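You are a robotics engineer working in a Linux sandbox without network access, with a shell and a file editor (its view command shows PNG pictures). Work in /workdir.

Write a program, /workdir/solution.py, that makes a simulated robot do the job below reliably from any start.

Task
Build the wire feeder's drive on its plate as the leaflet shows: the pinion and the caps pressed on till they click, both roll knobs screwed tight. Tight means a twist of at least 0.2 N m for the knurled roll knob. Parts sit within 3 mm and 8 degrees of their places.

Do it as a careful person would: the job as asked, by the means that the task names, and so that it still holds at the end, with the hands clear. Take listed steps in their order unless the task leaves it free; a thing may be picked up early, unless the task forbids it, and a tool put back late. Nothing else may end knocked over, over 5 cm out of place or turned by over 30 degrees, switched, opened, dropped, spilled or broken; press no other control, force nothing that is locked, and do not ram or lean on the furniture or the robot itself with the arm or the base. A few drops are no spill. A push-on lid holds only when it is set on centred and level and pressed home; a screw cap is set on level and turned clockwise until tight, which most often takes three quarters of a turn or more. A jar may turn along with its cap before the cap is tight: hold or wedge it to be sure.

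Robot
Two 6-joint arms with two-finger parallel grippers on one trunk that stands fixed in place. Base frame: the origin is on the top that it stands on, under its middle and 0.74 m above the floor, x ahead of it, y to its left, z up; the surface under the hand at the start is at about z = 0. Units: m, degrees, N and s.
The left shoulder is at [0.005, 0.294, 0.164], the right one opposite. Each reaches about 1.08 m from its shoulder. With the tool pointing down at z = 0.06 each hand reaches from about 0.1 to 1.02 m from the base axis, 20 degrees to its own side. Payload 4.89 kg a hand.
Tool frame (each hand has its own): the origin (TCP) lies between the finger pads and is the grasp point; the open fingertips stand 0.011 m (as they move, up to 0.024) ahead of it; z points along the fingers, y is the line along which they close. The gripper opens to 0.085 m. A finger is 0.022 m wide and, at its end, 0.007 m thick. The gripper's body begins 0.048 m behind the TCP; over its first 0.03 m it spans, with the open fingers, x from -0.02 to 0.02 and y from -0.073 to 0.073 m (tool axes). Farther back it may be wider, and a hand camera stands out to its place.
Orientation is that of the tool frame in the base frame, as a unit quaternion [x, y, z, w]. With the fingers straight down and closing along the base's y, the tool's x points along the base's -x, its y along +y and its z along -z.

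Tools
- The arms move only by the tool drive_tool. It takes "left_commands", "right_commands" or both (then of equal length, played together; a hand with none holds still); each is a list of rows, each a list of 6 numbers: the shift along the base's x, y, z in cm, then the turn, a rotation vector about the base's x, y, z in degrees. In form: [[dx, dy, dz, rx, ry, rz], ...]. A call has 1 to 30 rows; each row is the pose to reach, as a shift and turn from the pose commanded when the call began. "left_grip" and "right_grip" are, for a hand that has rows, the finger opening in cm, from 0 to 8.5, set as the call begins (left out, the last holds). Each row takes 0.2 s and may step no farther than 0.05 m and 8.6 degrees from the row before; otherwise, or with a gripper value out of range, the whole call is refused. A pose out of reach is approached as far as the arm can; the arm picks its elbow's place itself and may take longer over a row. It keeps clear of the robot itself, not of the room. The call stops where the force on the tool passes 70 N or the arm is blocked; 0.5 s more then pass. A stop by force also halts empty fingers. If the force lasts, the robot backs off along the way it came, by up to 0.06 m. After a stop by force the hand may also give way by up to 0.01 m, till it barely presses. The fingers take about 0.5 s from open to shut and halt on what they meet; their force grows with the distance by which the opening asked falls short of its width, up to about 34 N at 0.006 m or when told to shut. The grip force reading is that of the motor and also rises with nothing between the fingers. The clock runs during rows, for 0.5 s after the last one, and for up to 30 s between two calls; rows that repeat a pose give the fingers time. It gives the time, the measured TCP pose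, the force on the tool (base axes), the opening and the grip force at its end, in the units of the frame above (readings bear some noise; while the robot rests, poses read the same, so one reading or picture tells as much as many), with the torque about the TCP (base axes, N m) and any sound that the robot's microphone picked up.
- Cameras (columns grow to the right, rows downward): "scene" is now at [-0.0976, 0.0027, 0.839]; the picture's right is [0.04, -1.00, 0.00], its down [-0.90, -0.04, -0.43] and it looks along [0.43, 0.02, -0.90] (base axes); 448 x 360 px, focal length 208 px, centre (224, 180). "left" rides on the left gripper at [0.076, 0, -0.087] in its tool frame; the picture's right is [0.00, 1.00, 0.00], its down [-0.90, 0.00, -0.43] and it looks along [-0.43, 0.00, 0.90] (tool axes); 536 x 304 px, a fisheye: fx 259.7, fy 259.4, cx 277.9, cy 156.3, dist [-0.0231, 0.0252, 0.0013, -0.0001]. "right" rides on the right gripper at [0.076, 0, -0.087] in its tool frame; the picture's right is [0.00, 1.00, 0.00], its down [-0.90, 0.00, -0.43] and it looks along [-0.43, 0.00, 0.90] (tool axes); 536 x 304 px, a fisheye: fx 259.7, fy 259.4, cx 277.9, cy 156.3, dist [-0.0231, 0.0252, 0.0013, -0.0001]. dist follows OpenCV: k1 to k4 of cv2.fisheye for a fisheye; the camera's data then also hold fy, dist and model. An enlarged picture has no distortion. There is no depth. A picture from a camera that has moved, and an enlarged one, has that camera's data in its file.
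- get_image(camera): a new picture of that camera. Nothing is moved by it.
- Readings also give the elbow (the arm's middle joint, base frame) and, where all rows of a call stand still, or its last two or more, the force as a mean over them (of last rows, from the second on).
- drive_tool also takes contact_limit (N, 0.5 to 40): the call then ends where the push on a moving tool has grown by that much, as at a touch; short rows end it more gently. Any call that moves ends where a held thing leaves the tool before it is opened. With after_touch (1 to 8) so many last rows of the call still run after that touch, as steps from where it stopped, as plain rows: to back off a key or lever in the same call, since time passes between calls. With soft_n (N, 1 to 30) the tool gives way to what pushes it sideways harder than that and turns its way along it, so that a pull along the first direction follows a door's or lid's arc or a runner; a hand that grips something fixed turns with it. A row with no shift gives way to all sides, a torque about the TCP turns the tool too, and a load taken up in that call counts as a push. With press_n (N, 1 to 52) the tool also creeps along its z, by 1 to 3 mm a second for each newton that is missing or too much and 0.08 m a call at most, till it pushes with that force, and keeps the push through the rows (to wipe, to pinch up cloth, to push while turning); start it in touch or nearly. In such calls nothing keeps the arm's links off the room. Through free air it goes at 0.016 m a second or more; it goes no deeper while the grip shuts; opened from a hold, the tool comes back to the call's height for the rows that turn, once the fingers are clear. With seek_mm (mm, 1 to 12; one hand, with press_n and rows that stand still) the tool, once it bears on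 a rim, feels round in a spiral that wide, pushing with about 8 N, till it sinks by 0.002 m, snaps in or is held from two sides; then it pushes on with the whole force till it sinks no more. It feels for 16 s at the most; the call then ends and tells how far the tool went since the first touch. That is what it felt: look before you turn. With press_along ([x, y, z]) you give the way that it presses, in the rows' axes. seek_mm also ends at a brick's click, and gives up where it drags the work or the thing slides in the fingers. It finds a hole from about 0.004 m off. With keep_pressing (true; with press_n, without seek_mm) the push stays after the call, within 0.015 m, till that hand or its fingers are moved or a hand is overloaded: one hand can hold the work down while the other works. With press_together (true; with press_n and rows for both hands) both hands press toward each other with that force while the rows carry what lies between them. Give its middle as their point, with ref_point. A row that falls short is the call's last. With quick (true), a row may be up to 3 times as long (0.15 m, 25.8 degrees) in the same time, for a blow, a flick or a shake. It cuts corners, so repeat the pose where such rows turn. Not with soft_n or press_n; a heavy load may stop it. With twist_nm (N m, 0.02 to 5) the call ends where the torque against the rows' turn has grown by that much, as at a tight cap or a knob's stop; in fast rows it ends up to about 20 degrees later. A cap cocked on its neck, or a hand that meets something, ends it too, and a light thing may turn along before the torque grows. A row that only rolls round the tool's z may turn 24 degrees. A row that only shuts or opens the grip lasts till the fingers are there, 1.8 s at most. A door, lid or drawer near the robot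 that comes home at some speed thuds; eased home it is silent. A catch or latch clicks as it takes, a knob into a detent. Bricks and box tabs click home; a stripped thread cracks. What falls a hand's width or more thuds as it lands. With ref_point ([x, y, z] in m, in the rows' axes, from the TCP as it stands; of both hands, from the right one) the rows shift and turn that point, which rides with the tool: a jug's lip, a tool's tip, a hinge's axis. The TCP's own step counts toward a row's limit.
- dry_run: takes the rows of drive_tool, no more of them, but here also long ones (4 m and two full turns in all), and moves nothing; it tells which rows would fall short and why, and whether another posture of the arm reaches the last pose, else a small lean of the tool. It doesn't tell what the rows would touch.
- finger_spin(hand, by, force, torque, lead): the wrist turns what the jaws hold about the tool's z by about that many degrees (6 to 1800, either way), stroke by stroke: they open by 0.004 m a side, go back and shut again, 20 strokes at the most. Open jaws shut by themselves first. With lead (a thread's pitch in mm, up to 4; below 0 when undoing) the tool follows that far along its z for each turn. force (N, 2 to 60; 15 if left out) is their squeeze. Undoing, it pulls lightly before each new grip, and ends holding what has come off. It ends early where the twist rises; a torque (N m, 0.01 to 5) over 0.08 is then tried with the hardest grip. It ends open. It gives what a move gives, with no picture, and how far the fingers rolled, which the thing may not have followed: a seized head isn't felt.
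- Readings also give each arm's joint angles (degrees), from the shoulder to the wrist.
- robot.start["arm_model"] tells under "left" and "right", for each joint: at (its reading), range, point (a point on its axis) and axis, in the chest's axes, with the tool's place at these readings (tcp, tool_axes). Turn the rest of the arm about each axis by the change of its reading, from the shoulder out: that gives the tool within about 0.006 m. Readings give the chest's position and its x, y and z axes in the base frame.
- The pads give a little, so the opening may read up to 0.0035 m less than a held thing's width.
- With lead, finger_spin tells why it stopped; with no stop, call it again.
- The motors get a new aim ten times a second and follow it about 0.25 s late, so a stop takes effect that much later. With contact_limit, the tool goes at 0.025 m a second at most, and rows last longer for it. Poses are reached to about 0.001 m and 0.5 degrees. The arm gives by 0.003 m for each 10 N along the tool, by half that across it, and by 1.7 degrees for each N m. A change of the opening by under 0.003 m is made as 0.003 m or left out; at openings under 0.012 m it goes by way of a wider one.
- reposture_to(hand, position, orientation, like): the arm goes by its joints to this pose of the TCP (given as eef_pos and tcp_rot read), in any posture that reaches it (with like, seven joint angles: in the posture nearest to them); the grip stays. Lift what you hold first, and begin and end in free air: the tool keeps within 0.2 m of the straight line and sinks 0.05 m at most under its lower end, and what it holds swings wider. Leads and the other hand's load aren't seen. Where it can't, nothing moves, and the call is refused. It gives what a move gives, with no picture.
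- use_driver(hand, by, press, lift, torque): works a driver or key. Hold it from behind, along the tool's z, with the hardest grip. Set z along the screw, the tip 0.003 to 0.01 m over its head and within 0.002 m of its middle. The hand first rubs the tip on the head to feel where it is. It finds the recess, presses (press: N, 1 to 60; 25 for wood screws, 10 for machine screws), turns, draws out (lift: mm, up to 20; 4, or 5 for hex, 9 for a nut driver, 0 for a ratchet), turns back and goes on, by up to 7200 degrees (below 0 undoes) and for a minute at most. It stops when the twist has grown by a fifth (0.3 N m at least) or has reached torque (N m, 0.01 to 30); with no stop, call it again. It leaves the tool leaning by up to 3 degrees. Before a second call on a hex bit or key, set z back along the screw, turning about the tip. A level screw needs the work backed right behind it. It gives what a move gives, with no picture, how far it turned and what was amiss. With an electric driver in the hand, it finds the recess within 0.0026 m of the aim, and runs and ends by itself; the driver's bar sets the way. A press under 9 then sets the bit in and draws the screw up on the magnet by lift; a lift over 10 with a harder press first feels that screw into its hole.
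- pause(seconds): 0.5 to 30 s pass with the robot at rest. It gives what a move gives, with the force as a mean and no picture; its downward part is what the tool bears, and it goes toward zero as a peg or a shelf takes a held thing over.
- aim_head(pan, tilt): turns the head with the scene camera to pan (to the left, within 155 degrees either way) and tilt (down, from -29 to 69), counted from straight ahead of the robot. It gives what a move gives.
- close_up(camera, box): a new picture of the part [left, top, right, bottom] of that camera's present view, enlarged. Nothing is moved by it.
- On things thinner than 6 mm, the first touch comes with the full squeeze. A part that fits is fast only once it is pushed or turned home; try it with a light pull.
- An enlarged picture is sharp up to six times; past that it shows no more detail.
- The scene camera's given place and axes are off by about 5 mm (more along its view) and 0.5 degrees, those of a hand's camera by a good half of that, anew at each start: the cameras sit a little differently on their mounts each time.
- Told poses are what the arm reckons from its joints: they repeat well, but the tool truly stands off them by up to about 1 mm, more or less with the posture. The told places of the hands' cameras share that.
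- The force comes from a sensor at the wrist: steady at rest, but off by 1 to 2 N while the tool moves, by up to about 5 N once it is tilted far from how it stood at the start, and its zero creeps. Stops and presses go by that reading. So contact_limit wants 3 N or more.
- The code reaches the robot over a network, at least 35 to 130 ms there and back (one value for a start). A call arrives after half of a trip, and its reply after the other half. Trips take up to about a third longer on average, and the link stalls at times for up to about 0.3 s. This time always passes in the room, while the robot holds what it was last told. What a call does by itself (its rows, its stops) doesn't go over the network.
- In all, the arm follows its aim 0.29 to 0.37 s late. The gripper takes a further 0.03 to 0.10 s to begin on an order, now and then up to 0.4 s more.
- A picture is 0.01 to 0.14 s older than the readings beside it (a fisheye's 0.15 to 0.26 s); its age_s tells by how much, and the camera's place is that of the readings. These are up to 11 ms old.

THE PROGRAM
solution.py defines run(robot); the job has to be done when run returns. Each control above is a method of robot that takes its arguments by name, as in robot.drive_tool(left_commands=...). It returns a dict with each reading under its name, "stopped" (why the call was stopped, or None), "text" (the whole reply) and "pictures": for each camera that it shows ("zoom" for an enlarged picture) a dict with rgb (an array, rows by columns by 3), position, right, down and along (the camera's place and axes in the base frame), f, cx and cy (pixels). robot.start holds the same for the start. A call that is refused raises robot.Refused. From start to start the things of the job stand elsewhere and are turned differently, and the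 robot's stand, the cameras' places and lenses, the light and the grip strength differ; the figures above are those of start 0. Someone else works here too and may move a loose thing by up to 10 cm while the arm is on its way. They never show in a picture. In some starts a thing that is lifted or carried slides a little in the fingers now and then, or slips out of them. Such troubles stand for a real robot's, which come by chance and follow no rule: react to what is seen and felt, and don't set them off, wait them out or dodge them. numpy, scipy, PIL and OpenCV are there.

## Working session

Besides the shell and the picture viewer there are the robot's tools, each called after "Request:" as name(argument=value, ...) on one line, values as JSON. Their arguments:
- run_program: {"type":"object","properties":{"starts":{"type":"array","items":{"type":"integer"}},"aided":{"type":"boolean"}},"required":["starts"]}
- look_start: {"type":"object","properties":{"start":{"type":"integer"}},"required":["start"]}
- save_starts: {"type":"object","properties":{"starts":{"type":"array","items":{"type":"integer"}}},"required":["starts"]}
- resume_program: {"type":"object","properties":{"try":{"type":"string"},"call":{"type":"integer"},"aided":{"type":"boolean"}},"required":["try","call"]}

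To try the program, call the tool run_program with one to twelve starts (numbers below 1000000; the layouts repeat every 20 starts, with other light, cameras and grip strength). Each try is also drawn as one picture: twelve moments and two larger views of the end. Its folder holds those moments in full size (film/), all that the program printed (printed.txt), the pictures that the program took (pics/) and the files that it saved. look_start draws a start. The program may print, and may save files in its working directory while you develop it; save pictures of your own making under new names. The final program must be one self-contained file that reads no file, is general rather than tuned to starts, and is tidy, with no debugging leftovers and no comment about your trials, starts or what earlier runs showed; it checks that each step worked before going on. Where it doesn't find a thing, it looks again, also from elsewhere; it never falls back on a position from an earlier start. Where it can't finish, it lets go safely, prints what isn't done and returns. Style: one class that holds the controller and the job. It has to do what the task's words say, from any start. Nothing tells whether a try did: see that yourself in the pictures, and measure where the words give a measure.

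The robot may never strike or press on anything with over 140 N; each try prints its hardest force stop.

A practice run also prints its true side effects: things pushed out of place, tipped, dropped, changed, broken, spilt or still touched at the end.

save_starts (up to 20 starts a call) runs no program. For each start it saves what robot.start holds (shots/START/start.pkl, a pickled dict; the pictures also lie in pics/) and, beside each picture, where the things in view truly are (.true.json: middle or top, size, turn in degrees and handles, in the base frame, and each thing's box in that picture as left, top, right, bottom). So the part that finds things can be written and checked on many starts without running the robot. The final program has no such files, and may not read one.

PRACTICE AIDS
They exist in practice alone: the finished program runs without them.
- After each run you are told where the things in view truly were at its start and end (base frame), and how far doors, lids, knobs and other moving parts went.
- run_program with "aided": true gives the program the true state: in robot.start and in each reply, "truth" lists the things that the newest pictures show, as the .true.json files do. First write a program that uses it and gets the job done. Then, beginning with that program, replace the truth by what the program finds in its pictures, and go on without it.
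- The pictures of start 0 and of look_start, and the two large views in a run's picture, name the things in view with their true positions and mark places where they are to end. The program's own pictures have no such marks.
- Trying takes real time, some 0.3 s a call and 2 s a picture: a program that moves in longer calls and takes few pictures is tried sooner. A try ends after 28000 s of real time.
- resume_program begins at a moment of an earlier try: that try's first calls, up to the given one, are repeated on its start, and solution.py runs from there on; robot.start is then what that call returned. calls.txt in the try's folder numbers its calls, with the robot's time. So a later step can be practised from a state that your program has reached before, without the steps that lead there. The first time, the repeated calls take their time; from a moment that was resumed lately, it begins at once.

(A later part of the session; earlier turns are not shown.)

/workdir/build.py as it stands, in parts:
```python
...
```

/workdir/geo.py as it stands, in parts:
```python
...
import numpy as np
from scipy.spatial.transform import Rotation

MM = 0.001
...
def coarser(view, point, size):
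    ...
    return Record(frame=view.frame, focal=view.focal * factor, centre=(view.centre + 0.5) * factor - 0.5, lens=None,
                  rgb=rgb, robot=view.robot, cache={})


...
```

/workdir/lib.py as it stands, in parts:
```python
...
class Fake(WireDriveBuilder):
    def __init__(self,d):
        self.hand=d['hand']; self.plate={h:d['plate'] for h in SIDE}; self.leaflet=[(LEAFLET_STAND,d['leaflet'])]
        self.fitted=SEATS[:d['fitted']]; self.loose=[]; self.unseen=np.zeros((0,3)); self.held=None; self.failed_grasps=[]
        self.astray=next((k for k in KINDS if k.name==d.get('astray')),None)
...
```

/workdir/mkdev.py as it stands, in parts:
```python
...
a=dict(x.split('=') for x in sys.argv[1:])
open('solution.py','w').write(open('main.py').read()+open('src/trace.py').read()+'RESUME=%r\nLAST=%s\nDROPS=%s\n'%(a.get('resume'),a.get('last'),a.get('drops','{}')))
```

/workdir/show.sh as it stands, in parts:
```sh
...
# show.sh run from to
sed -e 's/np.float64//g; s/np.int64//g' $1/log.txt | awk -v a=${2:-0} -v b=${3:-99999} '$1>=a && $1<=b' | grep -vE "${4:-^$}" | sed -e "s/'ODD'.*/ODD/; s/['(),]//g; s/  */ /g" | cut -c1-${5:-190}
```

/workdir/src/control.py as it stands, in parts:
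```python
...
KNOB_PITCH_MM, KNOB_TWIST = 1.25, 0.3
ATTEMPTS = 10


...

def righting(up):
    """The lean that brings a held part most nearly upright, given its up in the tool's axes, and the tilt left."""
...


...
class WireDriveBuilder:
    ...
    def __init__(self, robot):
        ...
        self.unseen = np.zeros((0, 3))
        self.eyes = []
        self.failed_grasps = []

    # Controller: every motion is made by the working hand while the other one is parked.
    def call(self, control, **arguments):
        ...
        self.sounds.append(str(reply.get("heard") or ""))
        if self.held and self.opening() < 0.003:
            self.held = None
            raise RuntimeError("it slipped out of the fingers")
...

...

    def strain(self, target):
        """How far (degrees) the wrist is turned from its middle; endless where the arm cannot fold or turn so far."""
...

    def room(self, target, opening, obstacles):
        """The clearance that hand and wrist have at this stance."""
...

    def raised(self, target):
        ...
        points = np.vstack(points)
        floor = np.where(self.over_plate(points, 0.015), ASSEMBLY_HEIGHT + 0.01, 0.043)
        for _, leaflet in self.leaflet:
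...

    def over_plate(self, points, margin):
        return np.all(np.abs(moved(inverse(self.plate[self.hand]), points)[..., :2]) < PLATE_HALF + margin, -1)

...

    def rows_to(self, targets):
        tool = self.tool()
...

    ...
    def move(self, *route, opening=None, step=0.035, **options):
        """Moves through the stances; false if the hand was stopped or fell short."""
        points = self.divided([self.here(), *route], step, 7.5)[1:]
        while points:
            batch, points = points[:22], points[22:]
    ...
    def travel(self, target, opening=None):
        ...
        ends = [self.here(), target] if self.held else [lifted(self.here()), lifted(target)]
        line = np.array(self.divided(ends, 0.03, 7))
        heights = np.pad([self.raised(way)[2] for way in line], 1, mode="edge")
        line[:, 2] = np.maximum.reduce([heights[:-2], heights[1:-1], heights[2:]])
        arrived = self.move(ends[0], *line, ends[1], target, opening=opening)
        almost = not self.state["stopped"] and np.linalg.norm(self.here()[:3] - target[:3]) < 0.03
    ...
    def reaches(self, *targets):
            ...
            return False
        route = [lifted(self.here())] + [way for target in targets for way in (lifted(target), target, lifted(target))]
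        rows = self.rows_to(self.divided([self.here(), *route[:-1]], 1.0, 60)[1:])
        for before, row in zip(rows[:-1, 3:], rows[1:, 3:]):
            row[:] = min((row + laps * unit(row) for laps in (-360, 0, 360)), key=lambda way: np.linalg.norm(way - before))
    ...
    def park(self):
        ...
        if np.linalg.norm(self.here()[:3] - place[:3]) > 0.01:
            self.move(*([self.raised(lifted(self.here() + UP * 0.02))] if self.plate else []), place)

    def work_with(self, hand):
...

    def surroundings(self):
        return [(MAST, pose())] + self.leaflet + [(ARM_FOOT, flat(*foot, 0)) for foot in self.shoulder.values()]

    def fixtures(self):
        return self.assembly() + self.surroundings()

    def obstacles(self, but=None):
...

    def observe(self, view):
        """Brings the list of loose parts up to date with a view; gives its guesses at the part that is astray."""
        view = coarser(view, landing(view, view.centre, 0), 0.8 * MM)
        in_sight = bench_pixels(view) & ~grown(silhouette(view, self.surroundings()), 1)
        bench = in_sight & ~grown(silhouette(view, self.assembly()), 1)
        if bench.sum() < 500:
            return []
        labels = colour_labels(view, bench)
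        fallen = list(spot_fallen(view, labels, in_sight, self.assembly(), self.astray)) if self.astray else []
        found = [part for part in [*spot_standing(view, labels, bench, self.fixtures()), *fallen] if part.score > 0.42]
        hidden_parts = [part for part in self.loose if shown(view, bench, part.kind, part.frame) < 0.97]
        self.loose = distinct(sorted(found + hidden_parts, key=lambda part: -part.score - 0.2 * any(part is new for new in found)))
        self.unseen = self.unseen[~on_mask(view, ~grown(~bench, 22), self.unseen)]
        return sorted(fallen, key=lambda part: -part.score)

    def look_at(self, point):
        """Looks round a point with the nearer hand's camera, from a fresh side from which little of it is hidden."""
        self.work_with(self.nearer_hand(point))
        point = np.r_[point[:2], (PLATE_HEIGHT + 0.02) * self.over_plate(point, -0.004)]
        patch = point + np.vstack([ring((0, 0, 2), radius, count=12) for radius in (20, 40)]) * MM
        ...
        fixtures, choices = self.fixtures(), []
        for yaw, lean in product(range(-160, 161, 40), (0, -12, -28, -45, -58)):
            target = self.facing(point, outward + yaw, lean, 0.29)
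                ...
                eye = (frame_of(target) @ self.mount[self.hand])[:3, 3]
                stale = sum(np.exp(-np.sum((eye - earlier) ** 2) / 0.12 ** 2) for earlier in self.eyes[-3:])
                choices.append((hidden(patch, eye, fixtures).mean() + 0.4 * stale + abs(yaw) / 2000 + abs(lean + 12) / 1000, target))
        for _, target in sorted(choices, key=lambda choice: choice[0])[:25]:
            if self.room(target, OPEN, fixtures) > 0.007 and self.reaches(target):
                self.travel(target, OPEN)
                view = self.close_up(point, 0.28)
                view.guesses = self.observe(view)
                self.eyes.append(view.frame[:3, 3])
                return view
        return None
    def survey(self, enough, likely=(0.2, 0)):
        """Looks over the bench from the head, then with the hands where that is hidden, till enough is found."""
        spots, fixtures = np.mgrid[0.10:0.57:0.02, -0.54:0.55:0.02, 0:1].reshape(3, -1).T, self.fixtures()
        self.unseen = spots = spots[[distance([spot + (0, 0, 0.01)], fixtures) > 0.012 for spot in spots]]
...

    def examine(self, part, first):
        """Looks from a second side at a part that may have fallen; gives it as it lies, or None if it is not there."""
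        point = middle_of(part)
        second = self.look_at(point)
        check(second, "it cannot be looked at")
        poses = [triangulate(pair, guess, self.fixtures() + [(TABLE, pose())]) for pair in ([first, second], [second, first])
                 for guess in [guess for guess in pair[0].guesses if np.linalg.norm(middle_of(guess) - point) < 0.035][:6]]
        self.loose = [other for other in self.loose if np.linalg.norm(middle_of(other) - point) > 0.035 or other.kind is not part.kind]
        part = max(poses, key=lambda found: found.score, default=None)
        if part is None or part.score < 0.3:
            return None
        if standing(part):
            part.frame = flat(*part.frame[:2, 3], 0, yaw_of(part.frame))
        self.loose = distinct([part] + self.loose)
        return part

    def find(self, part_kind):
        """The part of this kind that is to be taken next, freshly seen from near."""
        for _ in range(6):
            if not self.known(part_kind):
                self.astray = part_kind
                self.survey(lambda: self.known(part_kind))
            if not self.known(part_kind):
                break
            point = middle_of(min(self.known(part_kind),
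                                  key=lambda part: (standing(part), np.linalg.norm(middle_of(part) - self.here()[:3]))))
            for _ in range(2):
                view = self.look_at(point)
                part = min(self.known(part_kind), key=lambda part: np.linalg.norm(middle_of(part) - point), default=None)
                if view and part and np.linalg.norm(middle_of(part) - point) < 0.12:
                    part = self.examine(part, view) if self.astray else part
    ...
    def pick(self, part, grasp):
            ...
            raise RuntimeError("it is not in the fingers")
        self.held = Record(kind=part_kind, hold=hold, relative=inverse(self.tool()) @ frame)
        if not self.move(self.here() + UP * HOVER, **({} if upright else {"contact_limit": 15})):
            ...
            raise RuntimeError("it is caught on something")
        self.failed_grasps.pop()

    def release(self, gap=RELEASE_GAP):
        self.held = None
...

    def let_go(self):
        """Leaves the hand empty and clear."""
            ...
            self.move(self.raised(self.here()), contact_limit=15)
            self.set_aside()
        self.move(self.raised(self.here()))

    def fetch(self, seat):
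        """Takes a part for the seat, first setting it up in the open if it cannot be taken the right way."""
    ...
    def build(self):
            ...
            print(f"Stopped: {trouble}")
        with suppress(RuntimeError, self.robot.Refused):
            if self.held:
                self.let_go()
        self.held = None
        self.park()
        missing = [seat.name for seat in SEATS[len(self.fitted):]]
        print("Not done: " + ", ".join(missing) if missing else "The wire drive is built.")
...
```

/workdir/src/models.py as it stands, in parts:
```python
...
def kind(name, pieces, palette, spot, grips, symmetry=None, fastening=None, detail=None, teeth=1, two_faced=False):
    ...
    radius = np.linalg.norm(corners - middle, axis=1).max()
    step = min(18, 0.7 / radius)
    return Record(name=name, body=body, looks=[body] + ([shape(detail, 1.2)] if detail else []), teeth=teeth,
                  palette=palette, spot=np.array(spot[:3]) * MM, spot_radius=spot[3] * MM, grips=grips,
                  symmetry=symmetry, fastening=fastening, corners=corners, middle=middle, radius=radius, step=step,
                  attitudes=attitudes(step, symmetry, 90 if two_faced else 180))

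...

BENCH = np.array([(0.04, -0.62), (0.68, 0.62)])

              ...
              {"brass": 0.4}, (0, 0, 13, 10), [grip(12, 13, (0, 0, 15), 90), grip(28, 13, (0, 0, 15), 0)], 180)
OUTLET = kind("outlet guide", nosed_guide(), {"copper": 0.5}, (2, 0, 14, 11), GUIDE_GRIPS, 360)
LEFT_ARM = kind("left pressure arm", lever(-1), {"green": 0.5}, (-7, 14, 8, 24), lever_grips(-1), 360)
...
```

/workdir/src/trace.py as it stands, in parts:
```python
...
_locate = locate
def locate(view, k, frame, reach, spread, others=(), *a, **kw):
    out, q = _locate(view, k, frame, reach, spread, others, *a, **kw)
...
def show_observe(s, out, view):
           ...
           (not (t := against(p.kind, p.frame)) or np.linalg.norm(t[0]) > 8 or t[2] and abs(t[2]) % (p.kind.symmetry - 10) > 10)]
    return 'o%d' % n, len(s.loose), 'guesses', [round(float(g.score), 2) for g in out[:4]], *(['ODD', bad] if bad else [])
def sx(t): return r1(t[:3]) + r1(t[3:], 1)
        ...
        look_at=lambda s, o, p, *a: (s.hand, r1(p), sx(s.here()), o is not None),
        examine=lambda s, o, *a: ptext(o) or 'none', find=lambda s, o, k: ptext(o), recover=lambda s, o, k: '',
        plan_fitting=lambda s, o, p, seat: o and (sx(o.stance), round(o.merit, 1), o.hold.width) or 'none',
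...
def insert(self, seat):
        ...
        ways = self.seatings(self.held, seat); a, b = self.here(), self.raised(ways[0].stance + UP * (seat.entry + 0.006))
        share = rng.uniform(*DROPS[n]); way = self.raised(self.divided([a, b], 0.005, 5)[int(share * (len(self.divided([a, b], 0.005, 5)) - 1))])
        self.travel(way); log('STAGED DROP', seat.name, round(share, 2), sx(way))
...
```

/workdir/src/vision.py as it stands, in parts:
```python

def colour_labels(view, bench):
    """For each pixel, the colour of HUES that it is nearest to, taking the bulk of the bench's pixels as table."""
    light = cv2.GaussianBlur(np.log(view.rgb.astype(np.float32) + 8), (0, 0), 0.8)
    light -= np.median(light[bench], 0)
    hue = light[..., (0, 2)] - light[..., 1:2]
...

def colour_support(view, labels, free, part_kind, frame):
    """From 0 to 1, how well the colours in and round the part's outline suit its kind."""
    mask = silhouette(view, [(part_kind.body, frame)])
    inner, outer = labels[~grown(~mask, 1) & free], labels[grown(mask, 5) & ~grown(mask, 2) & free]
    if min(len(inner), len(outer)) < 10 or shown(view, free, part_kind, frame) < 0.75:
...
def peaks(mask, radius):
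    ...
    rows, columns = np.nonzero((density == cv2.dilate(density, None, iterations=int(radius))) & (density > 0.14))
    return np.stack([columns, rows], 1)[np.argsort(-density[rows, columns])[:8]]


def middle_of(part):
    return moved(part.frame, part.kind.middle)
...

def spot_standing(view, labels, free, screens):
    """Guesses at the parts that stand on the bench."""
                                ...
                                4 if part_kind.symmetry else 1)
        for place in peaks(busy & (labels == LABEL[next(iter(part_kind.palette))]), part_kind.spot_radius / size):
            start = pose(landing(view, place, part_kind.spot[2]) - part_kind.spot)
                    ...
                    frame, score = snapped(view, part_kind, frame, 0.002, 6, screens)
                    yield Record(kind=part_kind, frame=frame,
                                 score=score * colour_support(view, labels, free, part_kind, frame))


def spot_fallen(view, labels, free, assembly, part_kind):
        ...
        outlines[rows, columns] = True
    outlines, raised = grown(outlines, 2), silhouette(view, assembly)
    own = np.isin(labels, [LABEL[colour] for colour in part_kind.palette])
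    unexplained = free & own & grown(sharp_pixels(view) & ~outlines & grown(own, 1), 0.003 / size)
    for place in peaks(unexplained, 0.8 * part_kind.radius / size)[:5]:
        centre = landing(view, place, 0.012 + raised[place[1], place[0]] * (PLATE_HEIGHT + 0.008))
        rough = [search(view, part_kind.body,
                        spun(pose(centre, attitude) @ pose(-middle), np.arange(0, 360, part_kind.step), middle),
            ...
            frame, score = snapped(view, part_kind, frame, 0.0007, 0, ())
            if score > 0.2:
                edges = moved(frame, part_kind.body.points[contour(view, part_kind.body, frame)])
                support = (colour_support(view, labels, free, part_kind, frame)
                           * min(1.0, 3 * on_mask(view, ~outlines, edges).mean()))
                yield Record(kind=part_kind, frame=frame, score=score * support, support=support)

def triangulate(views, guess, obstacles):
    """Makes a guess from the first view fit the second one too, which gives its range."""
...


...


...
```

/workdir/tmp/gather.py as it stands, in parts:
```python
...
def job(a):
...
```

View /workdir/start0/pics/000_scene.png

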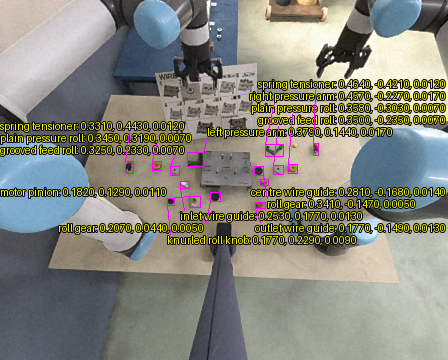

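```bash
cd /workdir && ls runs/019_start1 | head -30; ls runs/019_start1/*.png; python - <<'E'
import pickle
d=pickle.load(open('shots/0/start.pkl','rb'))
print(d.keys())
print(d['arm_model']['left'])
E
cat shots/0/pics/*scene*.true.json | python -c "
import json,sys
for t in json.load(sys.stdin): print({k:v for k,v in t.items() if k!='box'})" | cut -c1-260 | head -40
```

```text
calls.txt
film
film.png
log.txt
o001_observe.jpg
o002_observe.jpg
o003_observe.jpg
o004_observe.jpg
o005_observe.jpg
o006_observe.jpg
o007_observe.jpg
o008_observe.jpg
o009_observe.jpg
o010_observe.jpg
o011_observe.jpg
o012_observe.jpg
o013_observe.jpg
o014_observe.jpg
o015_observe.jpg
o016_observe.jpg
o017_pick.jpg
o018_observe.jpg
o019_observe.jpg
o020_observe.jpg
o021_observe.jpg
o022_observe.jpg
o023_observe.jpg
o024_observe.jpg
o025_pick.jpg
o026_aim.jpg
runs/019_start1/film.png
dict_keys(['stopped', 'text', 'time_s', 'left_eef_pos', 'left_tcp_rot', 'left_ft_force', 'left_ft_torque', 'left_gripper_width', 'left_gripper_force', 'left_joint angles', 'left_elbow', 'right_eef_pos', 'right_tcp_rot', 'right_ft_force', 'right_ft_torque', 'right_gripper_width', 'right_gripper_force', 'right_joint angles', 'right_elbow', 'chest position', 'chest axes', 'head pan, tilt', 'pictures', 'arm_model'])
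{'at': [23.64, 1.17, 0.0, 87.29, 88.45, 89.99, 23.65], 'range': [[-170.0, 170.0], [-95.0, 112.0], [0.0, 0.0], [2.0, 164.0], [-66.0, 273.0], [-170.0, 170.0], [-175.0, 175.0]], 'point': [[0.06, 0.42, 0.0], [0.0047, 0.2936, 0.0], [0.0047, 0.2936, 0.0], [0.0651, 0.4101, 0.4249], [0.4241, 0.253, 0.4355], [0.3732, 0.1367, 0.4355], [0.4648, 0.0965, 0.3355]], 'axis': [[0.0, 0.0, -1.0], [0.401, 0.9161, 0.0], [0.0, 0.0, 0.0], [0.401, 0.9161, 0.0], [-0.401, -0.9161, 0.0], [0.9161, -0.401, -0.0002], [0.0002, 0.0001, 1.0]], 'slides': [False, False, False, False, False, False, False], 'tcp': [0.4647, 0.0965, 0.1934], 'tool_axes': [[-1.0, -0.0002, 0.0002], [-0.0002, 1.0, -0.0001], [-0.0002, -0.0001, -1.0]]}Traceback (most recent call last):
  File "<string>", line 3, in <module>
    for t in json.load(sys.stdin): print({k:v for k,v in t.items() if k!='box'})
                                                         ^^^^^^^
AttributeError: 'str' object has no attribute 'items'
```

```bash
cd /workdir && mkdir -p old/v3 && cp geo.py src/*.py old/v3/ && python - <<'E'
import re
def sub(path, old, new):
    s=open(path).read(); assert s.count(old)==1,(path,old,s.count(old)); open(path,'w').write(s.replace(old,new))
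C='src/control.py'; V='src/vision.py'; M='src/models.py'
sub('geo.py',"from scipy.spatial.transform import Rotation\n","from scipy.ndimage import maximum_filter1d\nfrom scipy.spatial.transform import Rotation\n")
sub(M,"""    step = min(18, 0.7 / radius)
""","""    core = np.vstack([0.6 * solid.corners + 0.4 * solid.middle for solid in body.solids])
    step = min(18, 0.7 / radius)
""")
sub(M,"""corners=corners, middle=middle, radius=radius, step=step,
                  attitudes=""","""corners=corners, core=core, middle=middle, radius=radius,
                  step=step, attitudes=""")
sub(M,"BENCH = np.array([(0.04, -0.62), (0.68, 0.62)])","BENCH = np.array([(-0.01, -0.62), (0.72, 0.62)])")
# ---- vision
sub(V,"""    outlines, raised = grown(outlines, 2), silhouette(view, assembly)
""","""    outlines = grown(outlines, 2)
""")
sub(V,"""    for place in peaks(unexplained, 0.8 * part_kind.radius / size)[:5]:
        centre = landing(view, place, 0.012 + raised[place[1], place[0]] * (PLATE_HEIGHT + 0.008))
""","""    places = peaks(unexplained, 0.8 * part_kind.radius / size)
    low, high = landing(view, places, 0.012), landing(view, places, PLATE_HEIGHT + 0.02)
    raised = hidden(low, view.frame[:3, 3], assembly)
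    for centre in np.where(raised[:, None], high, low)[~raised | over_plate(assembly[0][1], high, 0.012)][:5]:
""")
sub(V,"""            if score > 0.2:
                edges = moved(frame, part_kind.body.points[contour(view, part_kind.body, frame)])
""","""            edges = moved(frame, part_kind.body.points[contour(view, part_kind.body, frame)])
            if score > 0.2 and len(edges):
""")
sub(V,"""def middle_of(part):""","""def over_plate(plate, points, margin):
    return np.all(np.abs(moved(inverse(plate), points)[..., :2]) < PLATE_HALF + margin, -1)


def middle_of(part):""")
s=open(V).read(); a=s.index('def triangulate'); b=s.index('def locate')
s=s[:a]+'''def triangulate(views, guess, obstacles):
    """Makes a guess from the first view fit the second one too; it has to rest on the obstacles, not cut into them."""
    part_kind, ray = guess.kind, unit(middle_of(guess) - views[0].frame[:3, 3])
    frame, _ = search(views[1], part_kind.body, [guess.frame], 0.035, 0.0015, obstacles, ray[None])
    for body, reaches in ((part_kind.body, (3, 2, 1.5)), (part_kind.looks[-1], (1.5, 1.2, 0.8))):
        frame, _ = search(views[0], body, trials_round(part_kind, frame, body, 0), 0, MM)
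        frame, _ = fit(views, body, frame, (3, 3, 3, 6, 6, 6), reaches, (), pose(moved(frame, part_kind.middle)))
    score = np.mean([snapped(view, part_kind, frame, 0.0007, 0, obstacles)[1] for view in views])
    rests = (abs(distance(moved(frame, part_kind.body.points), obstacles)) < 3.5 * MM
             and distance(moved(frame, part_kind.core), obstacles) > -MM)
    return Record(kind=part_kind, frame=frame, score=rests * score * guess.support)


def bore_contrast(view, frame):
    """How much darker the centre guide's bore is than the place where it would be if the guide were upside down."""
    end = 13.6 * np.sign(moved(inverse(frame), view.frame[:3, 3])[0])
    right, wrong = (sample(toned(view, 1.0), pixels(view, moved(way, ring((end, 0, 17), 1, 0, 8) * MM))[None]).mean(2).min()
                    for way in (frame, frame @ UPSIDE_DOWN))
    return wrong - right


'''+s[b:]
open(V,'w').write(s)
sub(M,"""OUTLET = kind(""","""UPSIDE_DOWN = pose((0, 0, 26.7 * MM), turn("x", 180))
OUTLET = kind(""")
sub(V,"""                    yield Record(kind=part_kind, frame=frame,
                                 score=score * colour_support(view, labels, free, part_kind, frame))
""","""                    support = colour_support(view, labels, free, part_kind, frame)
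                    yield Record(kind=part_kind, frame=frame, score=score * support, support=support)
""")
# ---- control
sub(C,"ATTEMPTS = 10\n","ATTEMPTS = 12\nSHOULDER_HEIGHT, UPPER_ARM, FOREARM = 0.164, 0.425, 0.392\n")
sub(C,'''def righting(up):''','''def divided(route, step, swing):
    """Stances along the route that lie no more than step (m) and swing (degrees) apart."""
    points = [route[0]]
    for target in route[1:]:
        change = target - points[-1]
        count = int(np.ceil(max(np.linalg.norm(change[:3]) / step, np.hypot(*change[3:]) / swing, 0.1)))
        points += list(np.linspace(points[-1], target, count + 1)[1:])
    return np.array(points)


def righting(up):''')
s=open(C).read(); a=s.index('    def over_plate'); b=s.index('    def rows_to')
s=s[:a]+'''    def eased(self, target):
        """The stance, as far ahead as arm and hand need to pass the trunk."""
        ways = (target + (ahead, 0, 0, 0, 0) for ahead in np.arange(0, 0.3, 0.01))
        return next((way for way in ways if not self.cramped(way) and self.room(way, OPEN, self.trunk()) > 0.007), target)

'''+s[b:]
a=s.index('    def strain'); b=s.index('    def room')
s=s[:a]+'''    def cramped(self, target):
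        """Whether the wrist comes too near the trunk at this stance, or the elbow swings out past the bench's side."""
        centre, inward, _ = self.wrist(frame_of(target))
        foot, ahead = self.shoulder[self.hand], turn("z", self.heading(centre))[:2, 0]
        out, up = (inward[:2] - foot) @ ahead, inward[2] - SHOULDER_HEIGHT
        span = np.hypot(out, up)
        rise = np.arctan2(up, out) + np.arccos(min(1, (UPPER_ARM ** 2 + span ** 2 - FOREARM ** 2) / (2 * UPPER_ARM * span)))
        elbow = foot + UPPER_ARM * np.cos(rise) * ahead
        return np.linalg.norm(centre[:2] - foot) < 0.255 or centre[0] < 0.1 or abs(elbow[1]) > 0.595

    def strain(self, target):
        """How far (degrees) the wrist is turned from its middle; endless where the arm cannot fold or turn so far."""
        turned = abs(target[3] - self.heading(moved(frame_of(target), (0, 0, -0.243))))
        return np.inf if turned > 168 or self.cramped(target) else turned

'''+s[b:]
s=s.replace("self.over_plate(points, 0.015)","over_plate(self.plate[self.hand], points, 0.015)").replace("self.over_plate(point, -0.004)","over_plate(self.plate[self.hand], point, -0.004)")
open(C,'w').write(s)
sub(C,"""        points = self.divided([self.here(), *route], step, 7.5)[1:]
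""","""        points = list(divided([self.here(), *route], step, 7.5)[1:])
""")
sub(C,"""        line = np.array(self.divided(ends, 0.03, 7))
        heights = np.pad([self.raised(way)[2] for way in line], 1, mode="edge")
        line[:, 2] = np.maximum.reduce([heights[:-2], heights[1:-1], heights[2:]])
""","""        line = divided(ends, 0.03, 7)
        for cleared in (self.eased, self.raised):
            line += maximum_filter1d([cleared(way) - way for way in line], 3, axis=0)
""")
sub(C,"""        route = [lifted(self.here())] + [way for target in targets for way in (lifted(target), target, lifted(target))]
        rows = self.rows_to(self.divided([self.here(), *route[:-1]], 1.0, 60)[1:])
""","""        route = [self.here()]
        for target in targets:
            route += [*map(self.eased, divided([lifted(route[-1]), lifted(target)], 0.2, 45)), target]
        rows = self.rows_to(route[1:])
""")
sub(C,"""            self.move(*([self.raised(lifted(self.here() + UP * 0.02))] if self.plate else []), place)
""","""            (self.travel if self.plate else self.move)(place)
""")
sub(C,"""    def surroundings(self):
        return [(MAST, pose())] + self.leaflet + [(ARM_FOOT, flat(*foot, 0)) for foot in self.shoulder.values()]

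    def fixtures(self):
        return self.assembly() + self.surroundings()
""","""    def trunk(self):
        return [(MAST, pose())] + [(ARM_FOOT, flat(*foot, 0)) for foot in self.shoulder.values()]

    def fixtures(self):
        return self.assembly() + self.trunk() + self.leaflet
""")
sub(C,"silhouette(view, self.surroundings())","silhouette(view, self.trunk() + self.leaflet)")
sub(C,"""        if self.held and self.opening() < 0.003:
""","""        if self.held and self.opening() < 0.65 * self.held.width:
""")
sub(C,"self.held = Record(kind=part_kind, hold=hold, relative=","self.held = Record(kind=part_kind, hold=hold, width=self.opening(), relative=")
sub(C,"""        fallen = list(spot_fallen(view, labels, in_sight, self.assembly(), self.astray)) if self.astray else []
        found = [part for part in [*spot_standing(view, labels, bench, self.fixtures()), *fallen] if part.score > 0.42]
""","""        guesses = list(spot_standing(view, labels, bench, self.fixtures()))
        guesses += spot_fallen(view, labels, in_sight, self.assembly(), self.astray) if self.astray else []
        found = [part for part in guesses if part.score > 0.42 + 0.12 * self.doubts(part)]
""")
sub(C,"""        return sorted(fallen, key=lambda part: -part.score)

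    def look_at(self, point):
        \"\"\"Looks round a point with the nearer hand's camera, from a fresh side from which little of it is hidden.\"\"\"
""","""        return sorted((part for part in guesses if part.kind is self.astray), key=lambda part: -part.score)

    def doubts(self, part):
        \"\"\"How often a second look has shown nothing where this part seems to be.\"\"\"
        return sum(part.kind is self.astray and np.linalg.norm(middle_of(part) - point) < 0.02 for point in self.phantoms)

    def look_at(self, point, along=(0, 0, 0)):
        \"\"\"Looks round a point with the nearer hand's camera, from a fresh side from which little of it is hidden.\"\"\"
""")
sub(C,"(0, -12, -28, -45, -58)):","(12, 0, -12, -28, -45)):")
sub(C,"""/ 0.12 ** 2) for earlier in self.eyes[-3:])
                choices.append((hidden(patch, eye, fixtures).mean() + 0.4 * stale + abs(yaw) / 2000 + abs(lean + 12) / 1000, target))
        for _, target in sorted(choices, key=lambda choice: choice[0])[:25]:
            if self.room(target, OPEN, fixtures) > 0.007 and self.reaches(target):
                self.travel(target, OPEN)
                view = self.close_up(point, 0.28)
                view.guesses = self.observe(view)
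                self.eyes.append(view.frame[:3, 3])
""","""/ 0.09 ** 2) for earlier in self.eyes[-3:])
                cost = hidden(patch, eye, fixtures).mean() + 0.4 * stale - abs(unit(eye - point) @ along)
                choices.append((cost + abs(yaw) / 2000 + abs(lean + 12) / 1000, target, eye))
        for _, target, eye in sorted(choices, key=lambda choice: choice[0])[:25]:
            if self.room(target, OPEN, fixtures) > 0.007 and self.reaches(target):
                self.eyes.append(eye)
                self.travel(target, OPEN)
                view = self.close_up(point, 0.28)
                view.guesses = self.observe(view)
""")
sub(C,"        self.eyes = []\n","        self.eyes = []\n        self.phantoms = []\n")
sub(C,"np.mgrid[0.10:0.57:0.02, -0.54:0.55:0.02, 0:1]","np.mgrid[0.04:0.67:0.02, -0.56:0.57:0.02, 0:1]")
s=open(C).read(); a=s.index('    def examine'); b=s.index('    def find(self')
s=s[:a]+'''    def examine(self, part, first):
        """Looks from a second side at a part that may have fallen; gives it as it lies, or None if it is not there."""
        point = middle_of(part)
        second = self.look_at(point)
        poses = [triangulate(pair, guess, self.fixtures() + [(TABLE, pose())])
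                 for pair in ([[first, second], [second, first]] if second else [])
                 for guess in [guess for guess in pair[0].guesses if np.linalg.norm(middle_of(guess) - point) < 0.035][:6]]
        part = max(poses, key=lambda found: found.score, default=None)
        if part and part.score > 0.4 and part.kind is CENTRE:
            self.tell_up(part)
        self.loose = [other for other in self.loose if np.linalg.norm(middle_of(other) - point) > 0.035 or other.kind is not self.astray]
        if not (part and part.score > 0.4):
            self.phantoms.append(point)
            return None
        if standing(part):
            part.frame = flat(*part.frame[:2, 3], 0, yaw_of(part.frame))
        self.loose = distinct([part] + self.loose)
        return part

    def tell_up(self, guide):
        """Only the bore in its end faces shows which way up the centre guide lies."""
        contrast = 0.0
        for _ in range(3):
            if abs(contrast) < 0.25 and self.look_at(middle_of(guide), guide.frame[:3, 0]):
                view = self.close_up(middle_of(guide), 0.08)
                contrast += bore_contrast(view, locate(view, CENTRE, guide.frame, 0.004, (2, 2, 0.5, 2, 2, 2))[0])
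        if contrast < 0:
            guide.frame = guide.frame @ UPSIDE_DOWN

'''+s[b:]
open(C,'w').write(s)
sub(C,"""            self.set_aside()
        self.move(self.raised(self.here()))
""","""            self.set_aside()
        self.set_grip(self.opening() + RELEASE_GAP)
        self.move(self.raised(self.here()))
""")
sub(C,"""        self.failed_grasps.pop()
""","""        self.failed_grasps.pop()
        self.phantoms.clear()
""")
sub(C,"""        with suppress(RuntimeError, self.robot.Refused):
            if self.held:
                self.let_go()
        self.held = None
        self.park()
""","""        for step in (self.let_go, self.put_down, self.park) if self.held else (self.park,):
            with suppress(RuntimeError, self.robot.Refused):
                step()
""")
sub(C,"""    def let_go(self):""","""    def put_down(self):
        \"\"\"Sets what is still held down where the hand is.\"\"\"
        if self.held:
            self.feel_down(self.here() * (1 - UP))
            self.release()

    def let_go(self):""")
sub('src/trace.py',"self.raised(self.divided([a, b], 0.005, 5)[int(share * (len(self.divided([a, b], 0.005, 5)) - 1))])","self.raised(self.eased(a + (b - a) * share))")
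sub('src/trace.py',"examine=lambda","tell_up=lambda s, o, p: ptext(p), examine=lambda")
sub('lib.py',"self.failed_grasps=[]","self.failed_grasps=[]; self.phantoms=[]; self.eyes=[]")
E
python build.py && python -c "import main" && grep -c examine runs/019*/log.txt && grep -B6 "examine none" runs/019_start1/log.txt | head -20 | cut -c1-200
```

```text
runs/019_start1/log.txt:17
runs/019_start14/log.txt:33
runs/019_start15/log.txt:30
runs/019_start4/log.txt:18
 129.8   162   look_at ('left', [320.0, 128.2, 133.0], [313.6, 136.0, 181.1, -48.6, -11.8], True) cpu 2.7
 129.8   162   recover  cpu 2.7
 138.0   173   observe ('o19', 20, 'guesses', [0.07, 0.07, 0.06, 0.06]) cpu 2.9
 138.0   173   look_at ('left', [319.1, 127.5, 10.8], [365.7, 137.0, 175.2, -168.3, -0.2], True) cpu 3.0
 148.4   188   observe ('o20', 20, 'guesses', [0.07, 0.07, 0.06, 0.06]) cpu 2.9
 148.4   188   look_at ('left', [319.9, 129.1, 10.8], [273.0, 135.8, 174.6, -8.5, -0.2], True) cpu 3.0
 148.4   188   examine none cpu 3.0
--
 406.5   550   feel_down (4.4, 0.0393)
 409.4   553   set_aside [157.1, 116.7, 68.4, -40.0, 7.0]
 413.4   560   observe ('o44', 20, 'guesses', [0.45, 0.42, 0.41, 0.38], 'ODD', [('roll gear', [290.4, 42.2, 86.2], 'tilt', 1.1, 'score', 0.45, 'truth', ([-0.4, -4.2, -15.2], 0, None)), ('roll gear', [
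 413.4   560   look_at ('left', [342.1, 32.0, 86.0], [336.4, 39.9, 267.0, -53.8, -12.1], True) cpu 2.2
 419.0   568   observe ('o45', 20, 'guesses', [0.9, 0.79, 0.73, 0.7], 'ODD', [('roll gear', [164.8, 111.4, 11.3], 'tilt', 1.8, 'score', 0.9, 'truth', ([-5.8, 4.6, -6.3], 0, None)), ('roll gear', [342.
 419.0   568   look_at ('left', [342.1, 32.0, 86.0], [414.7, -67.4, 219.4, -53.9, -57.9], True) cpu 2.1
 419.0   568   examine none cpu 2.2
```

```bash
cd /workdir && cat > tmp/ex.py <<'E'
from lib import *
import re
from multiprocessing import Pool
NAMES={PINION.name: 'motor pinion', GEAR.name: 'roll gear', INLET.name: 'inlet wire guide', CENTRE.name: 'centre wire guide', OUTLET.name: 'outlet wire guide', FEED_ROLL.name: 'grooved feed roll', PRESSURE_ROLL.name: 'plain pressure roll', KNOB.name: 'knurled roll knob'}
def cases(run):
    obs=[];pt=None;hold=None
    for l in open(run+'/log.txt'):
        l=l.replace('np.float64','')
        if m:=re.search(r"observe \('o(\d+)'",l): obs.append(int(m[1]))
        if m:=re.search(r"look_at \('\w+', (\[.*?\])",l): pt=np.array(eval(m[1]))/1000
        if ' tell_up ' in l: continue
        if ' examine ' in l and '!!' not in l: yield run,obs[-2],obs[-1],pt
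def job(a):
    run,n1,n2,pt=a; cv2.setNumThreads(1); (v1,d),(v2,d2)=kept(run,n1),kept(run,n2)
    b=Fake(d2); k=b.astray
    for v in (v1,v2): v.guesses=b.observe(v)
    b.look_at=lambda *a: v2; b.tell_up=lambda p:None
    import main
    allp=[]; tri=main.triangulate
    def t2(*a): r=tri(*a); allp.append(r); return r
    main.triangulate=t2
    t=time.time(); p=b.examine(Record(kind=k,frame=pose(pt-k.middle)),v1); main.triangulate=tri
    p=max(allp,key=lambda p:p.score,default=None)
    fit_=[moved(f,s.kind.middle) for s,(_,f) in zip(b.fitted,b.fitted_bodies())]
    ts=[t for t in d['truth']+d2['truth'] if t['name']==NAMES.get(k.name,k.name) and all(np.linalg.norm(t['centre']-m)>0.006 for m in fit_)]
    t=min(ts,key=lambda t:np.linalg.norm(t['centre']-pt),default=None)
    real=t is not None and np.linalg.norm(t['centre']-pt)<0.035
    return dict(run=run,n1=n1,n2=n2,kind=k.name,real=real,truth=t,score=p.score if p else -1,frame=p and p.frame,g=[round(v.guesses[0].score,2) if v.guesses else 0 for v in (v1,v2)])
if __name__=='__main__':
    jobs=[c for r in sys.argv[1:] for run in sorted(glob.glob('runs/'+r)) for c in cases(run)]
    with Pool(2) as p: R=p.map(job,jobs,2)
    pickle.dump(R,open('tmp/ex.pkl','wb'))
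    print('false',sorted((round(float(r['score']),2),r['run'][5:],r['n2']) for r in R if not r['real'] and r['score']>0.2), sum(not r['real'] for r in R))
    for r in R:
        if r['real']:
            k=KN[r['kind']]; f=r['frame']
            e=f is not None and (r['truth']['centre']-moved(f,k.middle))*1000; tl=f is not None and np.degrees(np.arccos(np.clip(f[2,2],-1,1)))
            if f is None or r['score']<0.6 or np.linalg.norm(e)>3 or min(abs(tl-r['truth']['tilt']),abs(180-tl-r['truth']['tilt']))>5:
                print(r['run'][5:],r['n1'],r['kind'],'%.2f'%r['score'],r['g'],np.round(e,1),np.round(tl),r['truth']['tilt'],r['truth']['centre'][2])
    print(sum(r['real'] for r in R),'real')
E
time python tmp/ex.py '019_*' 2>&1 | sed 's/np.float..//g'
```

```text
false [(0.23, '019_start1', 45), (0.25, '019_start15', 28), (0.25, '019_start15', 121), (0.26, '019_start14', 64), (0.27, '019_start14', 66), (0.41, '019_start15', 47)] 42
019_start1 31 roll gear 0.59 [(0.84), (0.81)] [-0.8 -1.2  0. ] 0.0 0 0.005
019_start1 41 roll gear 0.41 [(0.58), (0.46)] [ 0.4 -0.5  0.6] 7.0 8 0.074
019_start1 49 roll gear 0.60 [(0.86), (0.84)] [ 0.8 -0.3  0. ] 0.0 0 0.005
019_start14 22 roll gear 0.59 [(0.83), (0.82)] [-0.4  0.4  0. ] 0.0 0 0.005
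019_start14 44 roll gear 0.49 [(0.63), (0.66)] [-0.2  2.   0. ] 0.0 0 0.005
019_start14 57 roll gear 0.42 [(0.44), (0.57)] [0.3 1.1 0.2] 0.0 0 0.071
019_start15 75 outlet guide 0.65 [(0.57), (0.66)] [ 1.4 -0.9 -0.2] 106.0 90 0.008
019_start4 23 roll gear 0.46 [(0.89), (0.87)] [ 0.7  0.  -0.2] 1.0 0 0.071
56 real
real	4m51.978s
user	9m25.131s
sys	0m4.827s
```

View /workdir/runs/019_start1/o019_observe.jpg

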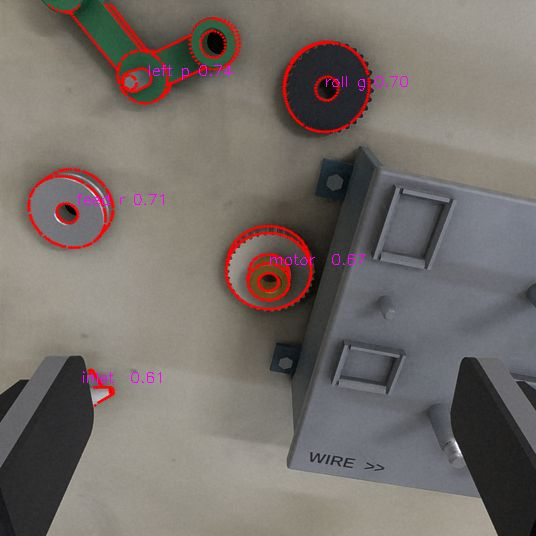

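```bash
cd /workdir && python - <<'E'
def sub(path, old, new):
    s=open(path).read(); assert s.count(old)==1,(path,old,s.count(old)); open(path,'w').write(s.replace(old,new))
V='src/vision.py'
sub(V,"[np.argsort(-density[rows, columns])[:8]]","[np.argsort(-density[rows, columns])]")
sub(V,"part_kind.spot_radius / size):","part_kind.spot_radius / size)[:8]:")
sub(V,"high, 0.012)][:5]:","high, 0.012)][:8]:")
sub(V,"snapped(view, part_kind, frame, 0.0007, 0, obstacles)[1] for view in views])","snapped(coarser(view, frame[:3, 3], 0.8 * MM), part_kind, frame, 0.0007, 0, obstacles)[1] for view in views])")
E
python build.py; rm -f tmp/a.png; python - <<'E'
from lib import *
R=pickle.load(open('tmp/ex.pkl','rb')); ims=[]
for r in R:
    if r['frame'] is not None and ((r['real'] and r['score']<0.5) or (not r['real'] and r['score']>0.255) or r['n1']==75):
        k=KN[r['kind']]
        for n in (r['n1'],r['n2']):
            v,d=kept(r['run'],n); c=coarser(v,r['frame'][:3,3],0.8*MM); ob=Fake(d).fixtures()
            ims.append(crop(r['run'],n,k,r['frame'],'%s %d %.2f|%.2f %.2f'%(r['real'],n,r['score'],snapped(v,k,r['frame'],.0007,0,ob)[1],snapped(c,k,r['frame'],.0007,0,ob)[1]),200))
sheet(ims,6)
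E
```

```text
(no output)
```

View /workdir/tmp/a.png

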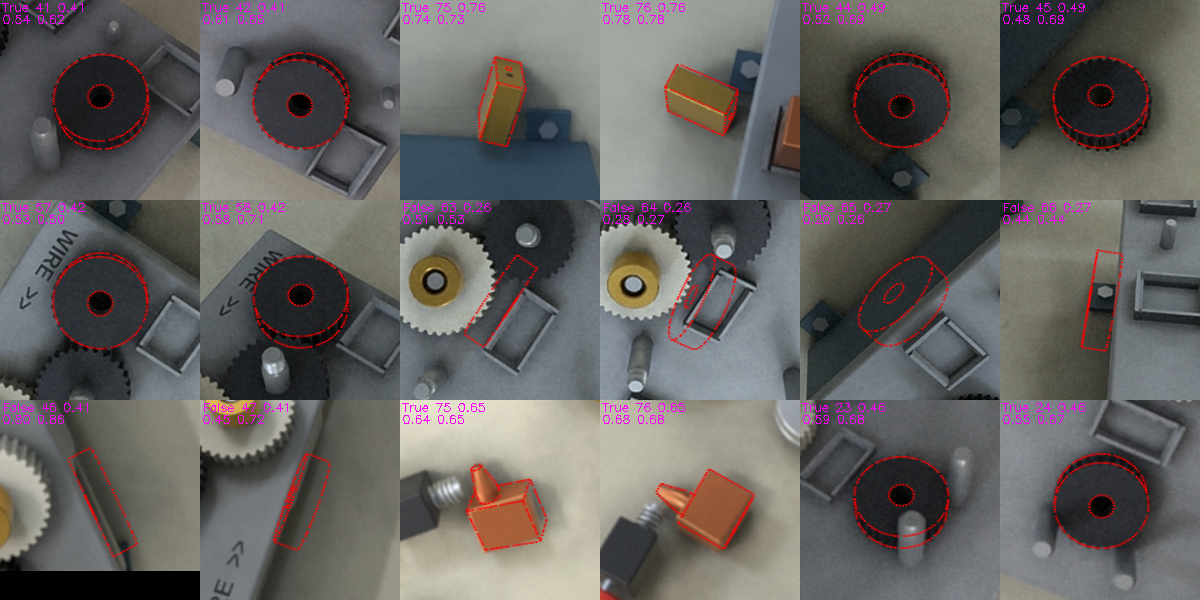

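```bash
cd /workdir && python - <<'E'
def sub(path, old, new):
    s=open(path).read(); assert s.count(old)==1,(path,old,s.count(old)); open(path,'w').write(s.replace(old,new))
V='src/vision.py'; C='src/control.py'
s=open(V).read(); a=s.index('def spot_standing'); b=s.index('def bore_contrast')
s=s[:a]+'''def outline_pixels(view, bodies):
    mask = np.zeros(view.rgb.shape[:2], bool)
    for body, frame in bodies:
        columns, rows = np.round(pixels(view, moved(frame, body.points[contour(view, body, frame)]))).astype(int).T
        mask[rows, columns] = True
    return grown(mask, 2)


def spot_standing(view, screens):
    """Guesses at the parts that stand on the bench."""
    size = pixel_size(view, landing(view, view.centre, 0))
    busy = view.bench & grown(sharp_pixels(view), 0.007 / size)
    for part_kind in KINDS:
        halves = np.array_split(np.arange(0, part_kind.symmetry or 1, min(15, 0.36 / part_kind.radius)),
                                4 if part_kind.symmetry else 1)
        for place in peaks(busy & (view.labels == LABEL[next(iter(part_kind.palette))]), part_kind.spot_radius / size)[:8]:
            start = pose(landing(view, place, part_kind.spot[2]) - part_kind.spot)
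            rough = [search(view, part_kind.body, spun(start, yaws, part_kind.spot), 0.004 + 0.6 * part_kind.spot_radius,
                            0.002, screens) for yaws in halves]
            for frame, score in rough:
                if score > max(0.15, 0.75 * max(score for _, score in rough)):
                    frame, score = snapped(view, part_kind, frame, 0.002, 6, screens)
                    yield Record(kind=part_kind, frame=frame, score=score * colour_support(view, view.bench, part_kind, frame))


def fallen_score(view, part_kind, frame):
    """From 0 to 1, how well a view shows a part with this pose by other edges than those of the assembly."""
    edges = moved(frame, part_kind.body.points[contour(view, part_kind.body, frame)])
    fresh = on_mask(view, ~view.outlines, edges).sum() / max(1, len(edges))
    return (snapped(view, part_kind, frame, 0.0007, 0, ())[1] * min(1.0, 3 * fresh)
            * colour_support(view, view.in_sight, part_kind, frame))


def spot_fallen(view, assembly, part_kind):
    """Guesses at parts of one kind that lie in any way, on the bench or on the assembly."""
    size, middle = pixel_size(view, landing(view, view.centre, 0)), part_kind.middle
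    own = np.isin(view.labels, [LABEL[colour] for colour in part_kind.palette])
    unexplained = view.in_sight & own & grown(sharp_pixels(view) & ~view.outlines & grown(own, 1), 0.003 / size)
    places = peaks(unexplained, 0.8 * part_kind.radius / size)
    low, high = landing(view, places, 0.012), landing(view, places, PLATE_HEIGHT + 0.02)
    raised = hidden(low, view.frame[:3, 3], assembly)
    for centre in np.where(raised[:, None], high, low)[~raised | over_plate(assembly[0][1], high, 0.012)][:8]:
        rough = [search(view, part_kind.body,
                        spun(pose(centre, attitude) @ pose(-middle), np.arange(0, 360, part_kind.step), middle),
                        0.004 + 0.45 * part_kind.radius, 0.0025) for attitude in part_kind.attitudes]
        for frame, _ in sorted(rough, key=lambda result: -result[1])[:10]:
            frame, _ = fit([view], part_kind.body, frame, (3, 3, 3, 8, 8, 8), (4, 3, 2, 1.5), (), pose(moved(frame, middle)))
            yield Record(kind=part_kind, frame=frame, score=fallen_score(view, part_kind, frame))


def triangulate(views, guess, obstacles):
    """Makes a guess from the first view fit the second one too; it has to rest on the obstacles, not cut into them."""
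    part_kind, ray = guess.kind, unit(middle_of(guess) - views[0].frame[:3, 3])
    frame, _ = search(views[1], part_kind.body, [guess.frame], 0.035, 0.0015, obstacles, ray[None])
    frame, _ = fit(views, part_kind.body, frame, (3, 3, 3, 6, 6, 6), (3, 2, 1.5, 1.2), (), pose(moved(frame, part_kind.middle)))
    rests = (abs(distance(moved(frame, part_kind.body.points), obstacles)) < 3.5 * MM
             and distance(moved(frame, part_kind.core), obstacles) > -MM)
    return Record(kind=part_kind, frame=frame, score=rests * np.mean([fallen_score(view, part_kind, frame) for view in views]))


'''+s[b:]
s=s.replace("def colour_support(view, labels, free,","def colour_support(view, free,").replace("inner, outer = labels[~grown(~mask, 1) & free], labels[grown","inner, outer = view.labels[~grown(~mask, 1) & free], view.labels[grown")
s=s.replace("def colour_labels(view, bench):","def colour_labels(view):").replace("np.median(light[bench], 0)","np.median(light[view.bench], 0)")
open(V,'w').write(s)
s=open(C).read(); a=s.index('    def observe'); b=s.index('    def doubts')
s=s[:a]+'''    def observe(self, view):
        """Brings the list of loose parts up to date with a view; gives the view with its guesses at the part that is astray."""
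        view, assembly = coarser(view, landing(view, view.centre, 0), 0.8 * MM), self.assembly()
        view.in_sight = bench_pixels(view) & ~grown(silhouette(view, self.trunk() + self.leaflet), 1)
        view.bench = view.in_sight & ~grown(silhouette(view, assembly), 1)
        if view.bench.sum() < 500:
            return None
        view.labels, view.outlines = colour_labels(view), outline_pixels(view, assembly)
        guesses = [*spot_standing(view, self.fixtures()), *(spot_fallen(view, assembly, self.astray) if self.astray else ())]
        view.guesses = sorted((part for part in guesses if part.kind is self.astray), key=lambda part: -part.score)
        found = [part for part in guesses if part.score > 0.42 + 0.12 * self.doubts(part)]
        hidden_parts = [part for part in self.loose if shown(view, view.bench, part.kind, part.frame) < 0.97]
        self.loose = distinct(sorted(found + hidden_parts, key=lambda part: -part.score - 0.2 * any(part is new for new in found)))
        self.unseen = self.unseen[~on_mask(view, ~grown(~view.bench, 22), self.unseen)]
        return view

'''+s[b:]
open(C,'w').write(s)
sub(C,"""                view = self.close_up(point, 0.28)
                view.guesses = self.observe(view)
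                return view
""","""                return self.observe(self.close_up(point, 0.28))
""")
sub('src/trace.py',"for g in out[:4]]","for g in (out.guesses if out else [])[:4]]")
sub('tmp/ex.py',"    for v in (v1,v2): v.guesses=b.observe(v)\n","    v1,v2=b.observe(v1),b.observe(v2)\n")
E
python build.py; time python tmp/ex.py '019_*' 2>&1 | sed 's/np.float..//g'
```

```text
false [(0.23, '019_start15', 121), (0.25, '019_start14', 64), (0.3, '019_start15', 28), (0.41, '019_start15', 47)] 42
019_start1 41 roll gear 0.32 [(0.58), (0.46)] [ 0.7 -1.4  2.3] 4.0 8 0.074
019_start14 57 roll gear 0.22 [(0.44), (0.57)] [ -7.7   8.6 -15.5] 74.0 0 0.071
019_start15 75 outlet guide 0.66 [(0.58), (0.66)] [ 1.5 -0.8 -0.2] 106.0 90 0.008
019_start4 23 roll gear 0.40 [(0.89), (0.87)] [ 0.8  0.3 -0.2] 3.0 0 0.071
019_start4 66 centre guide 0.71 [(0.79), (0.73)] [-2.8 -0.5  1.5] 15.0 0 0.014
56 real
real	5m50.169s
user	11m20.214s
sys	0m5.084s
```

```bash
cd /workdir && python - <<'E'
def sub(path, old, new):
    s=open(path).read(); assert s.count(old)==1,(path,old,s.count(old)); open(path,'w').write(s.replace(old,new))
V='src/vision.py'; C='src/control.py'
sub(V,"""    frame, _ = fit(views, part_kind.body, frame, (3, 3, 3, 6, 6, 6), (3, 2, 1.5, 1.2), (), pose(moved(frame, part_kind.middle)))
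""","""    for body, reaches in ((part_kind.body, (3, 2, 1.5)), (part_kind.looks[-1], (1.5, 1.2, 0.8))):
        frame, _ = search(views[0].source, body, trials_round(part_kind, frame, body, 0), 0, MM)
        frame, _ = fit([view.source for view in views], body, frame, (3, 3, 3, 6, 6, 6), reaches, (),
                       pose(moved(frame, part_kind.middle)))
""")
sub(V,"""    return Record(kind=part_kind, frame=frame, score=rests * np.mean([fallen_score(view, part_kind, frame) for view in views]))
""","""    score = np.mean([fallen_score(view, part_kind, frame, obstacles) for view in views])
    return Record(kind=part_kind, frame=frame, score=rests * score)
""")
sub(V,"def fallen_score(view, part_kind, frame):","def fallen_score(view, part_kind, frame, screens=()):")
sub(V,"""    edges = moved(frame, part_kind.body.points[contour(view, part_kind.body, frame)])
    fresh = on_mask(view, ~view.outlines, edges).sum() / max(1, len(edges))
    return (snapped(view, part_kind, frame, 0.0007, 0, ())[1] * min(1.0, 3 * fresh)
""","""    whole, visible = (part_kind.body.points[contour(view, part_kind.body, frame, others)] for others in ((), screens))
    fresh = on_mask(view, ~view.outlines, moved(frame, visible)).sum() / max(1, len(whole))
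    return (snapped(view, part_kind, frame, 0.0007, 0, screens)[1] * min(1.0, 2.2 * fresh)
""")
sub('geo.py',"rgb=rgb, robot=view.robot, cache={})","rgb=rgb, robot=view.robot, cache={}, source=view)")
sub('tmp/ex.py',"    v1,v2=b.observe(v1),b.observe(v2)\n","""    c='tmp/exc/%s_%d.pkl'%(run[5:],n2)
    if os.path.exists(c):
        v1,v2=pickle.load(open(c,'rb'))
        for g in v1.guesses+v2.guesses: g.kind=k
    else:
        v1,v2=b.observe(v1),b.observe(v2); v1.cache={}; v2.cache={}
        pickle.dump((v1,v2),open(c,'wb'))
""")
E
mkdir -p tmp/exc; python build.py; time python tmp/ex.py '019_*' 2>&1 | sed 's/np.float..//g'
```

```text
false [(0.24, '019_start15', 121), (0.27, '019_start15', 28), (0.36, '019_start15', 47)] 42
019_start1 41 roll gear 0.37 [(0.58), (0.46)] [ 0.5 -0.5  0.6] 7.0 8 0.074
019_start14 44 roll gear 0.60 [(0.63), (0.66)] [-0.   1.2  0. ] 0.0 0 0.005
019_start14 57 roll gear 0.24 [(0.44), (0.57)] [ -7.2   8.9 -15.6] 74.0 0 0.071
019_start15 75 outlet guide 0.66 [(0.58), (0.66)] [ 1.4 -0.9 -0.2] 105.0 90 0.008
019_start4 23 roll gear 0.43 [(0.89), (0.87)] [ 0.7  0.  -0.2] 1.0 0 0.071
019_start4 66 centre guide 0.71 [(0.79), (0.73)] [-3.  -0.5  1.9] 165.0 0 0.014
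56 real
real	6m10.879s
user	11m54.897s
sys	0m5.359s
```

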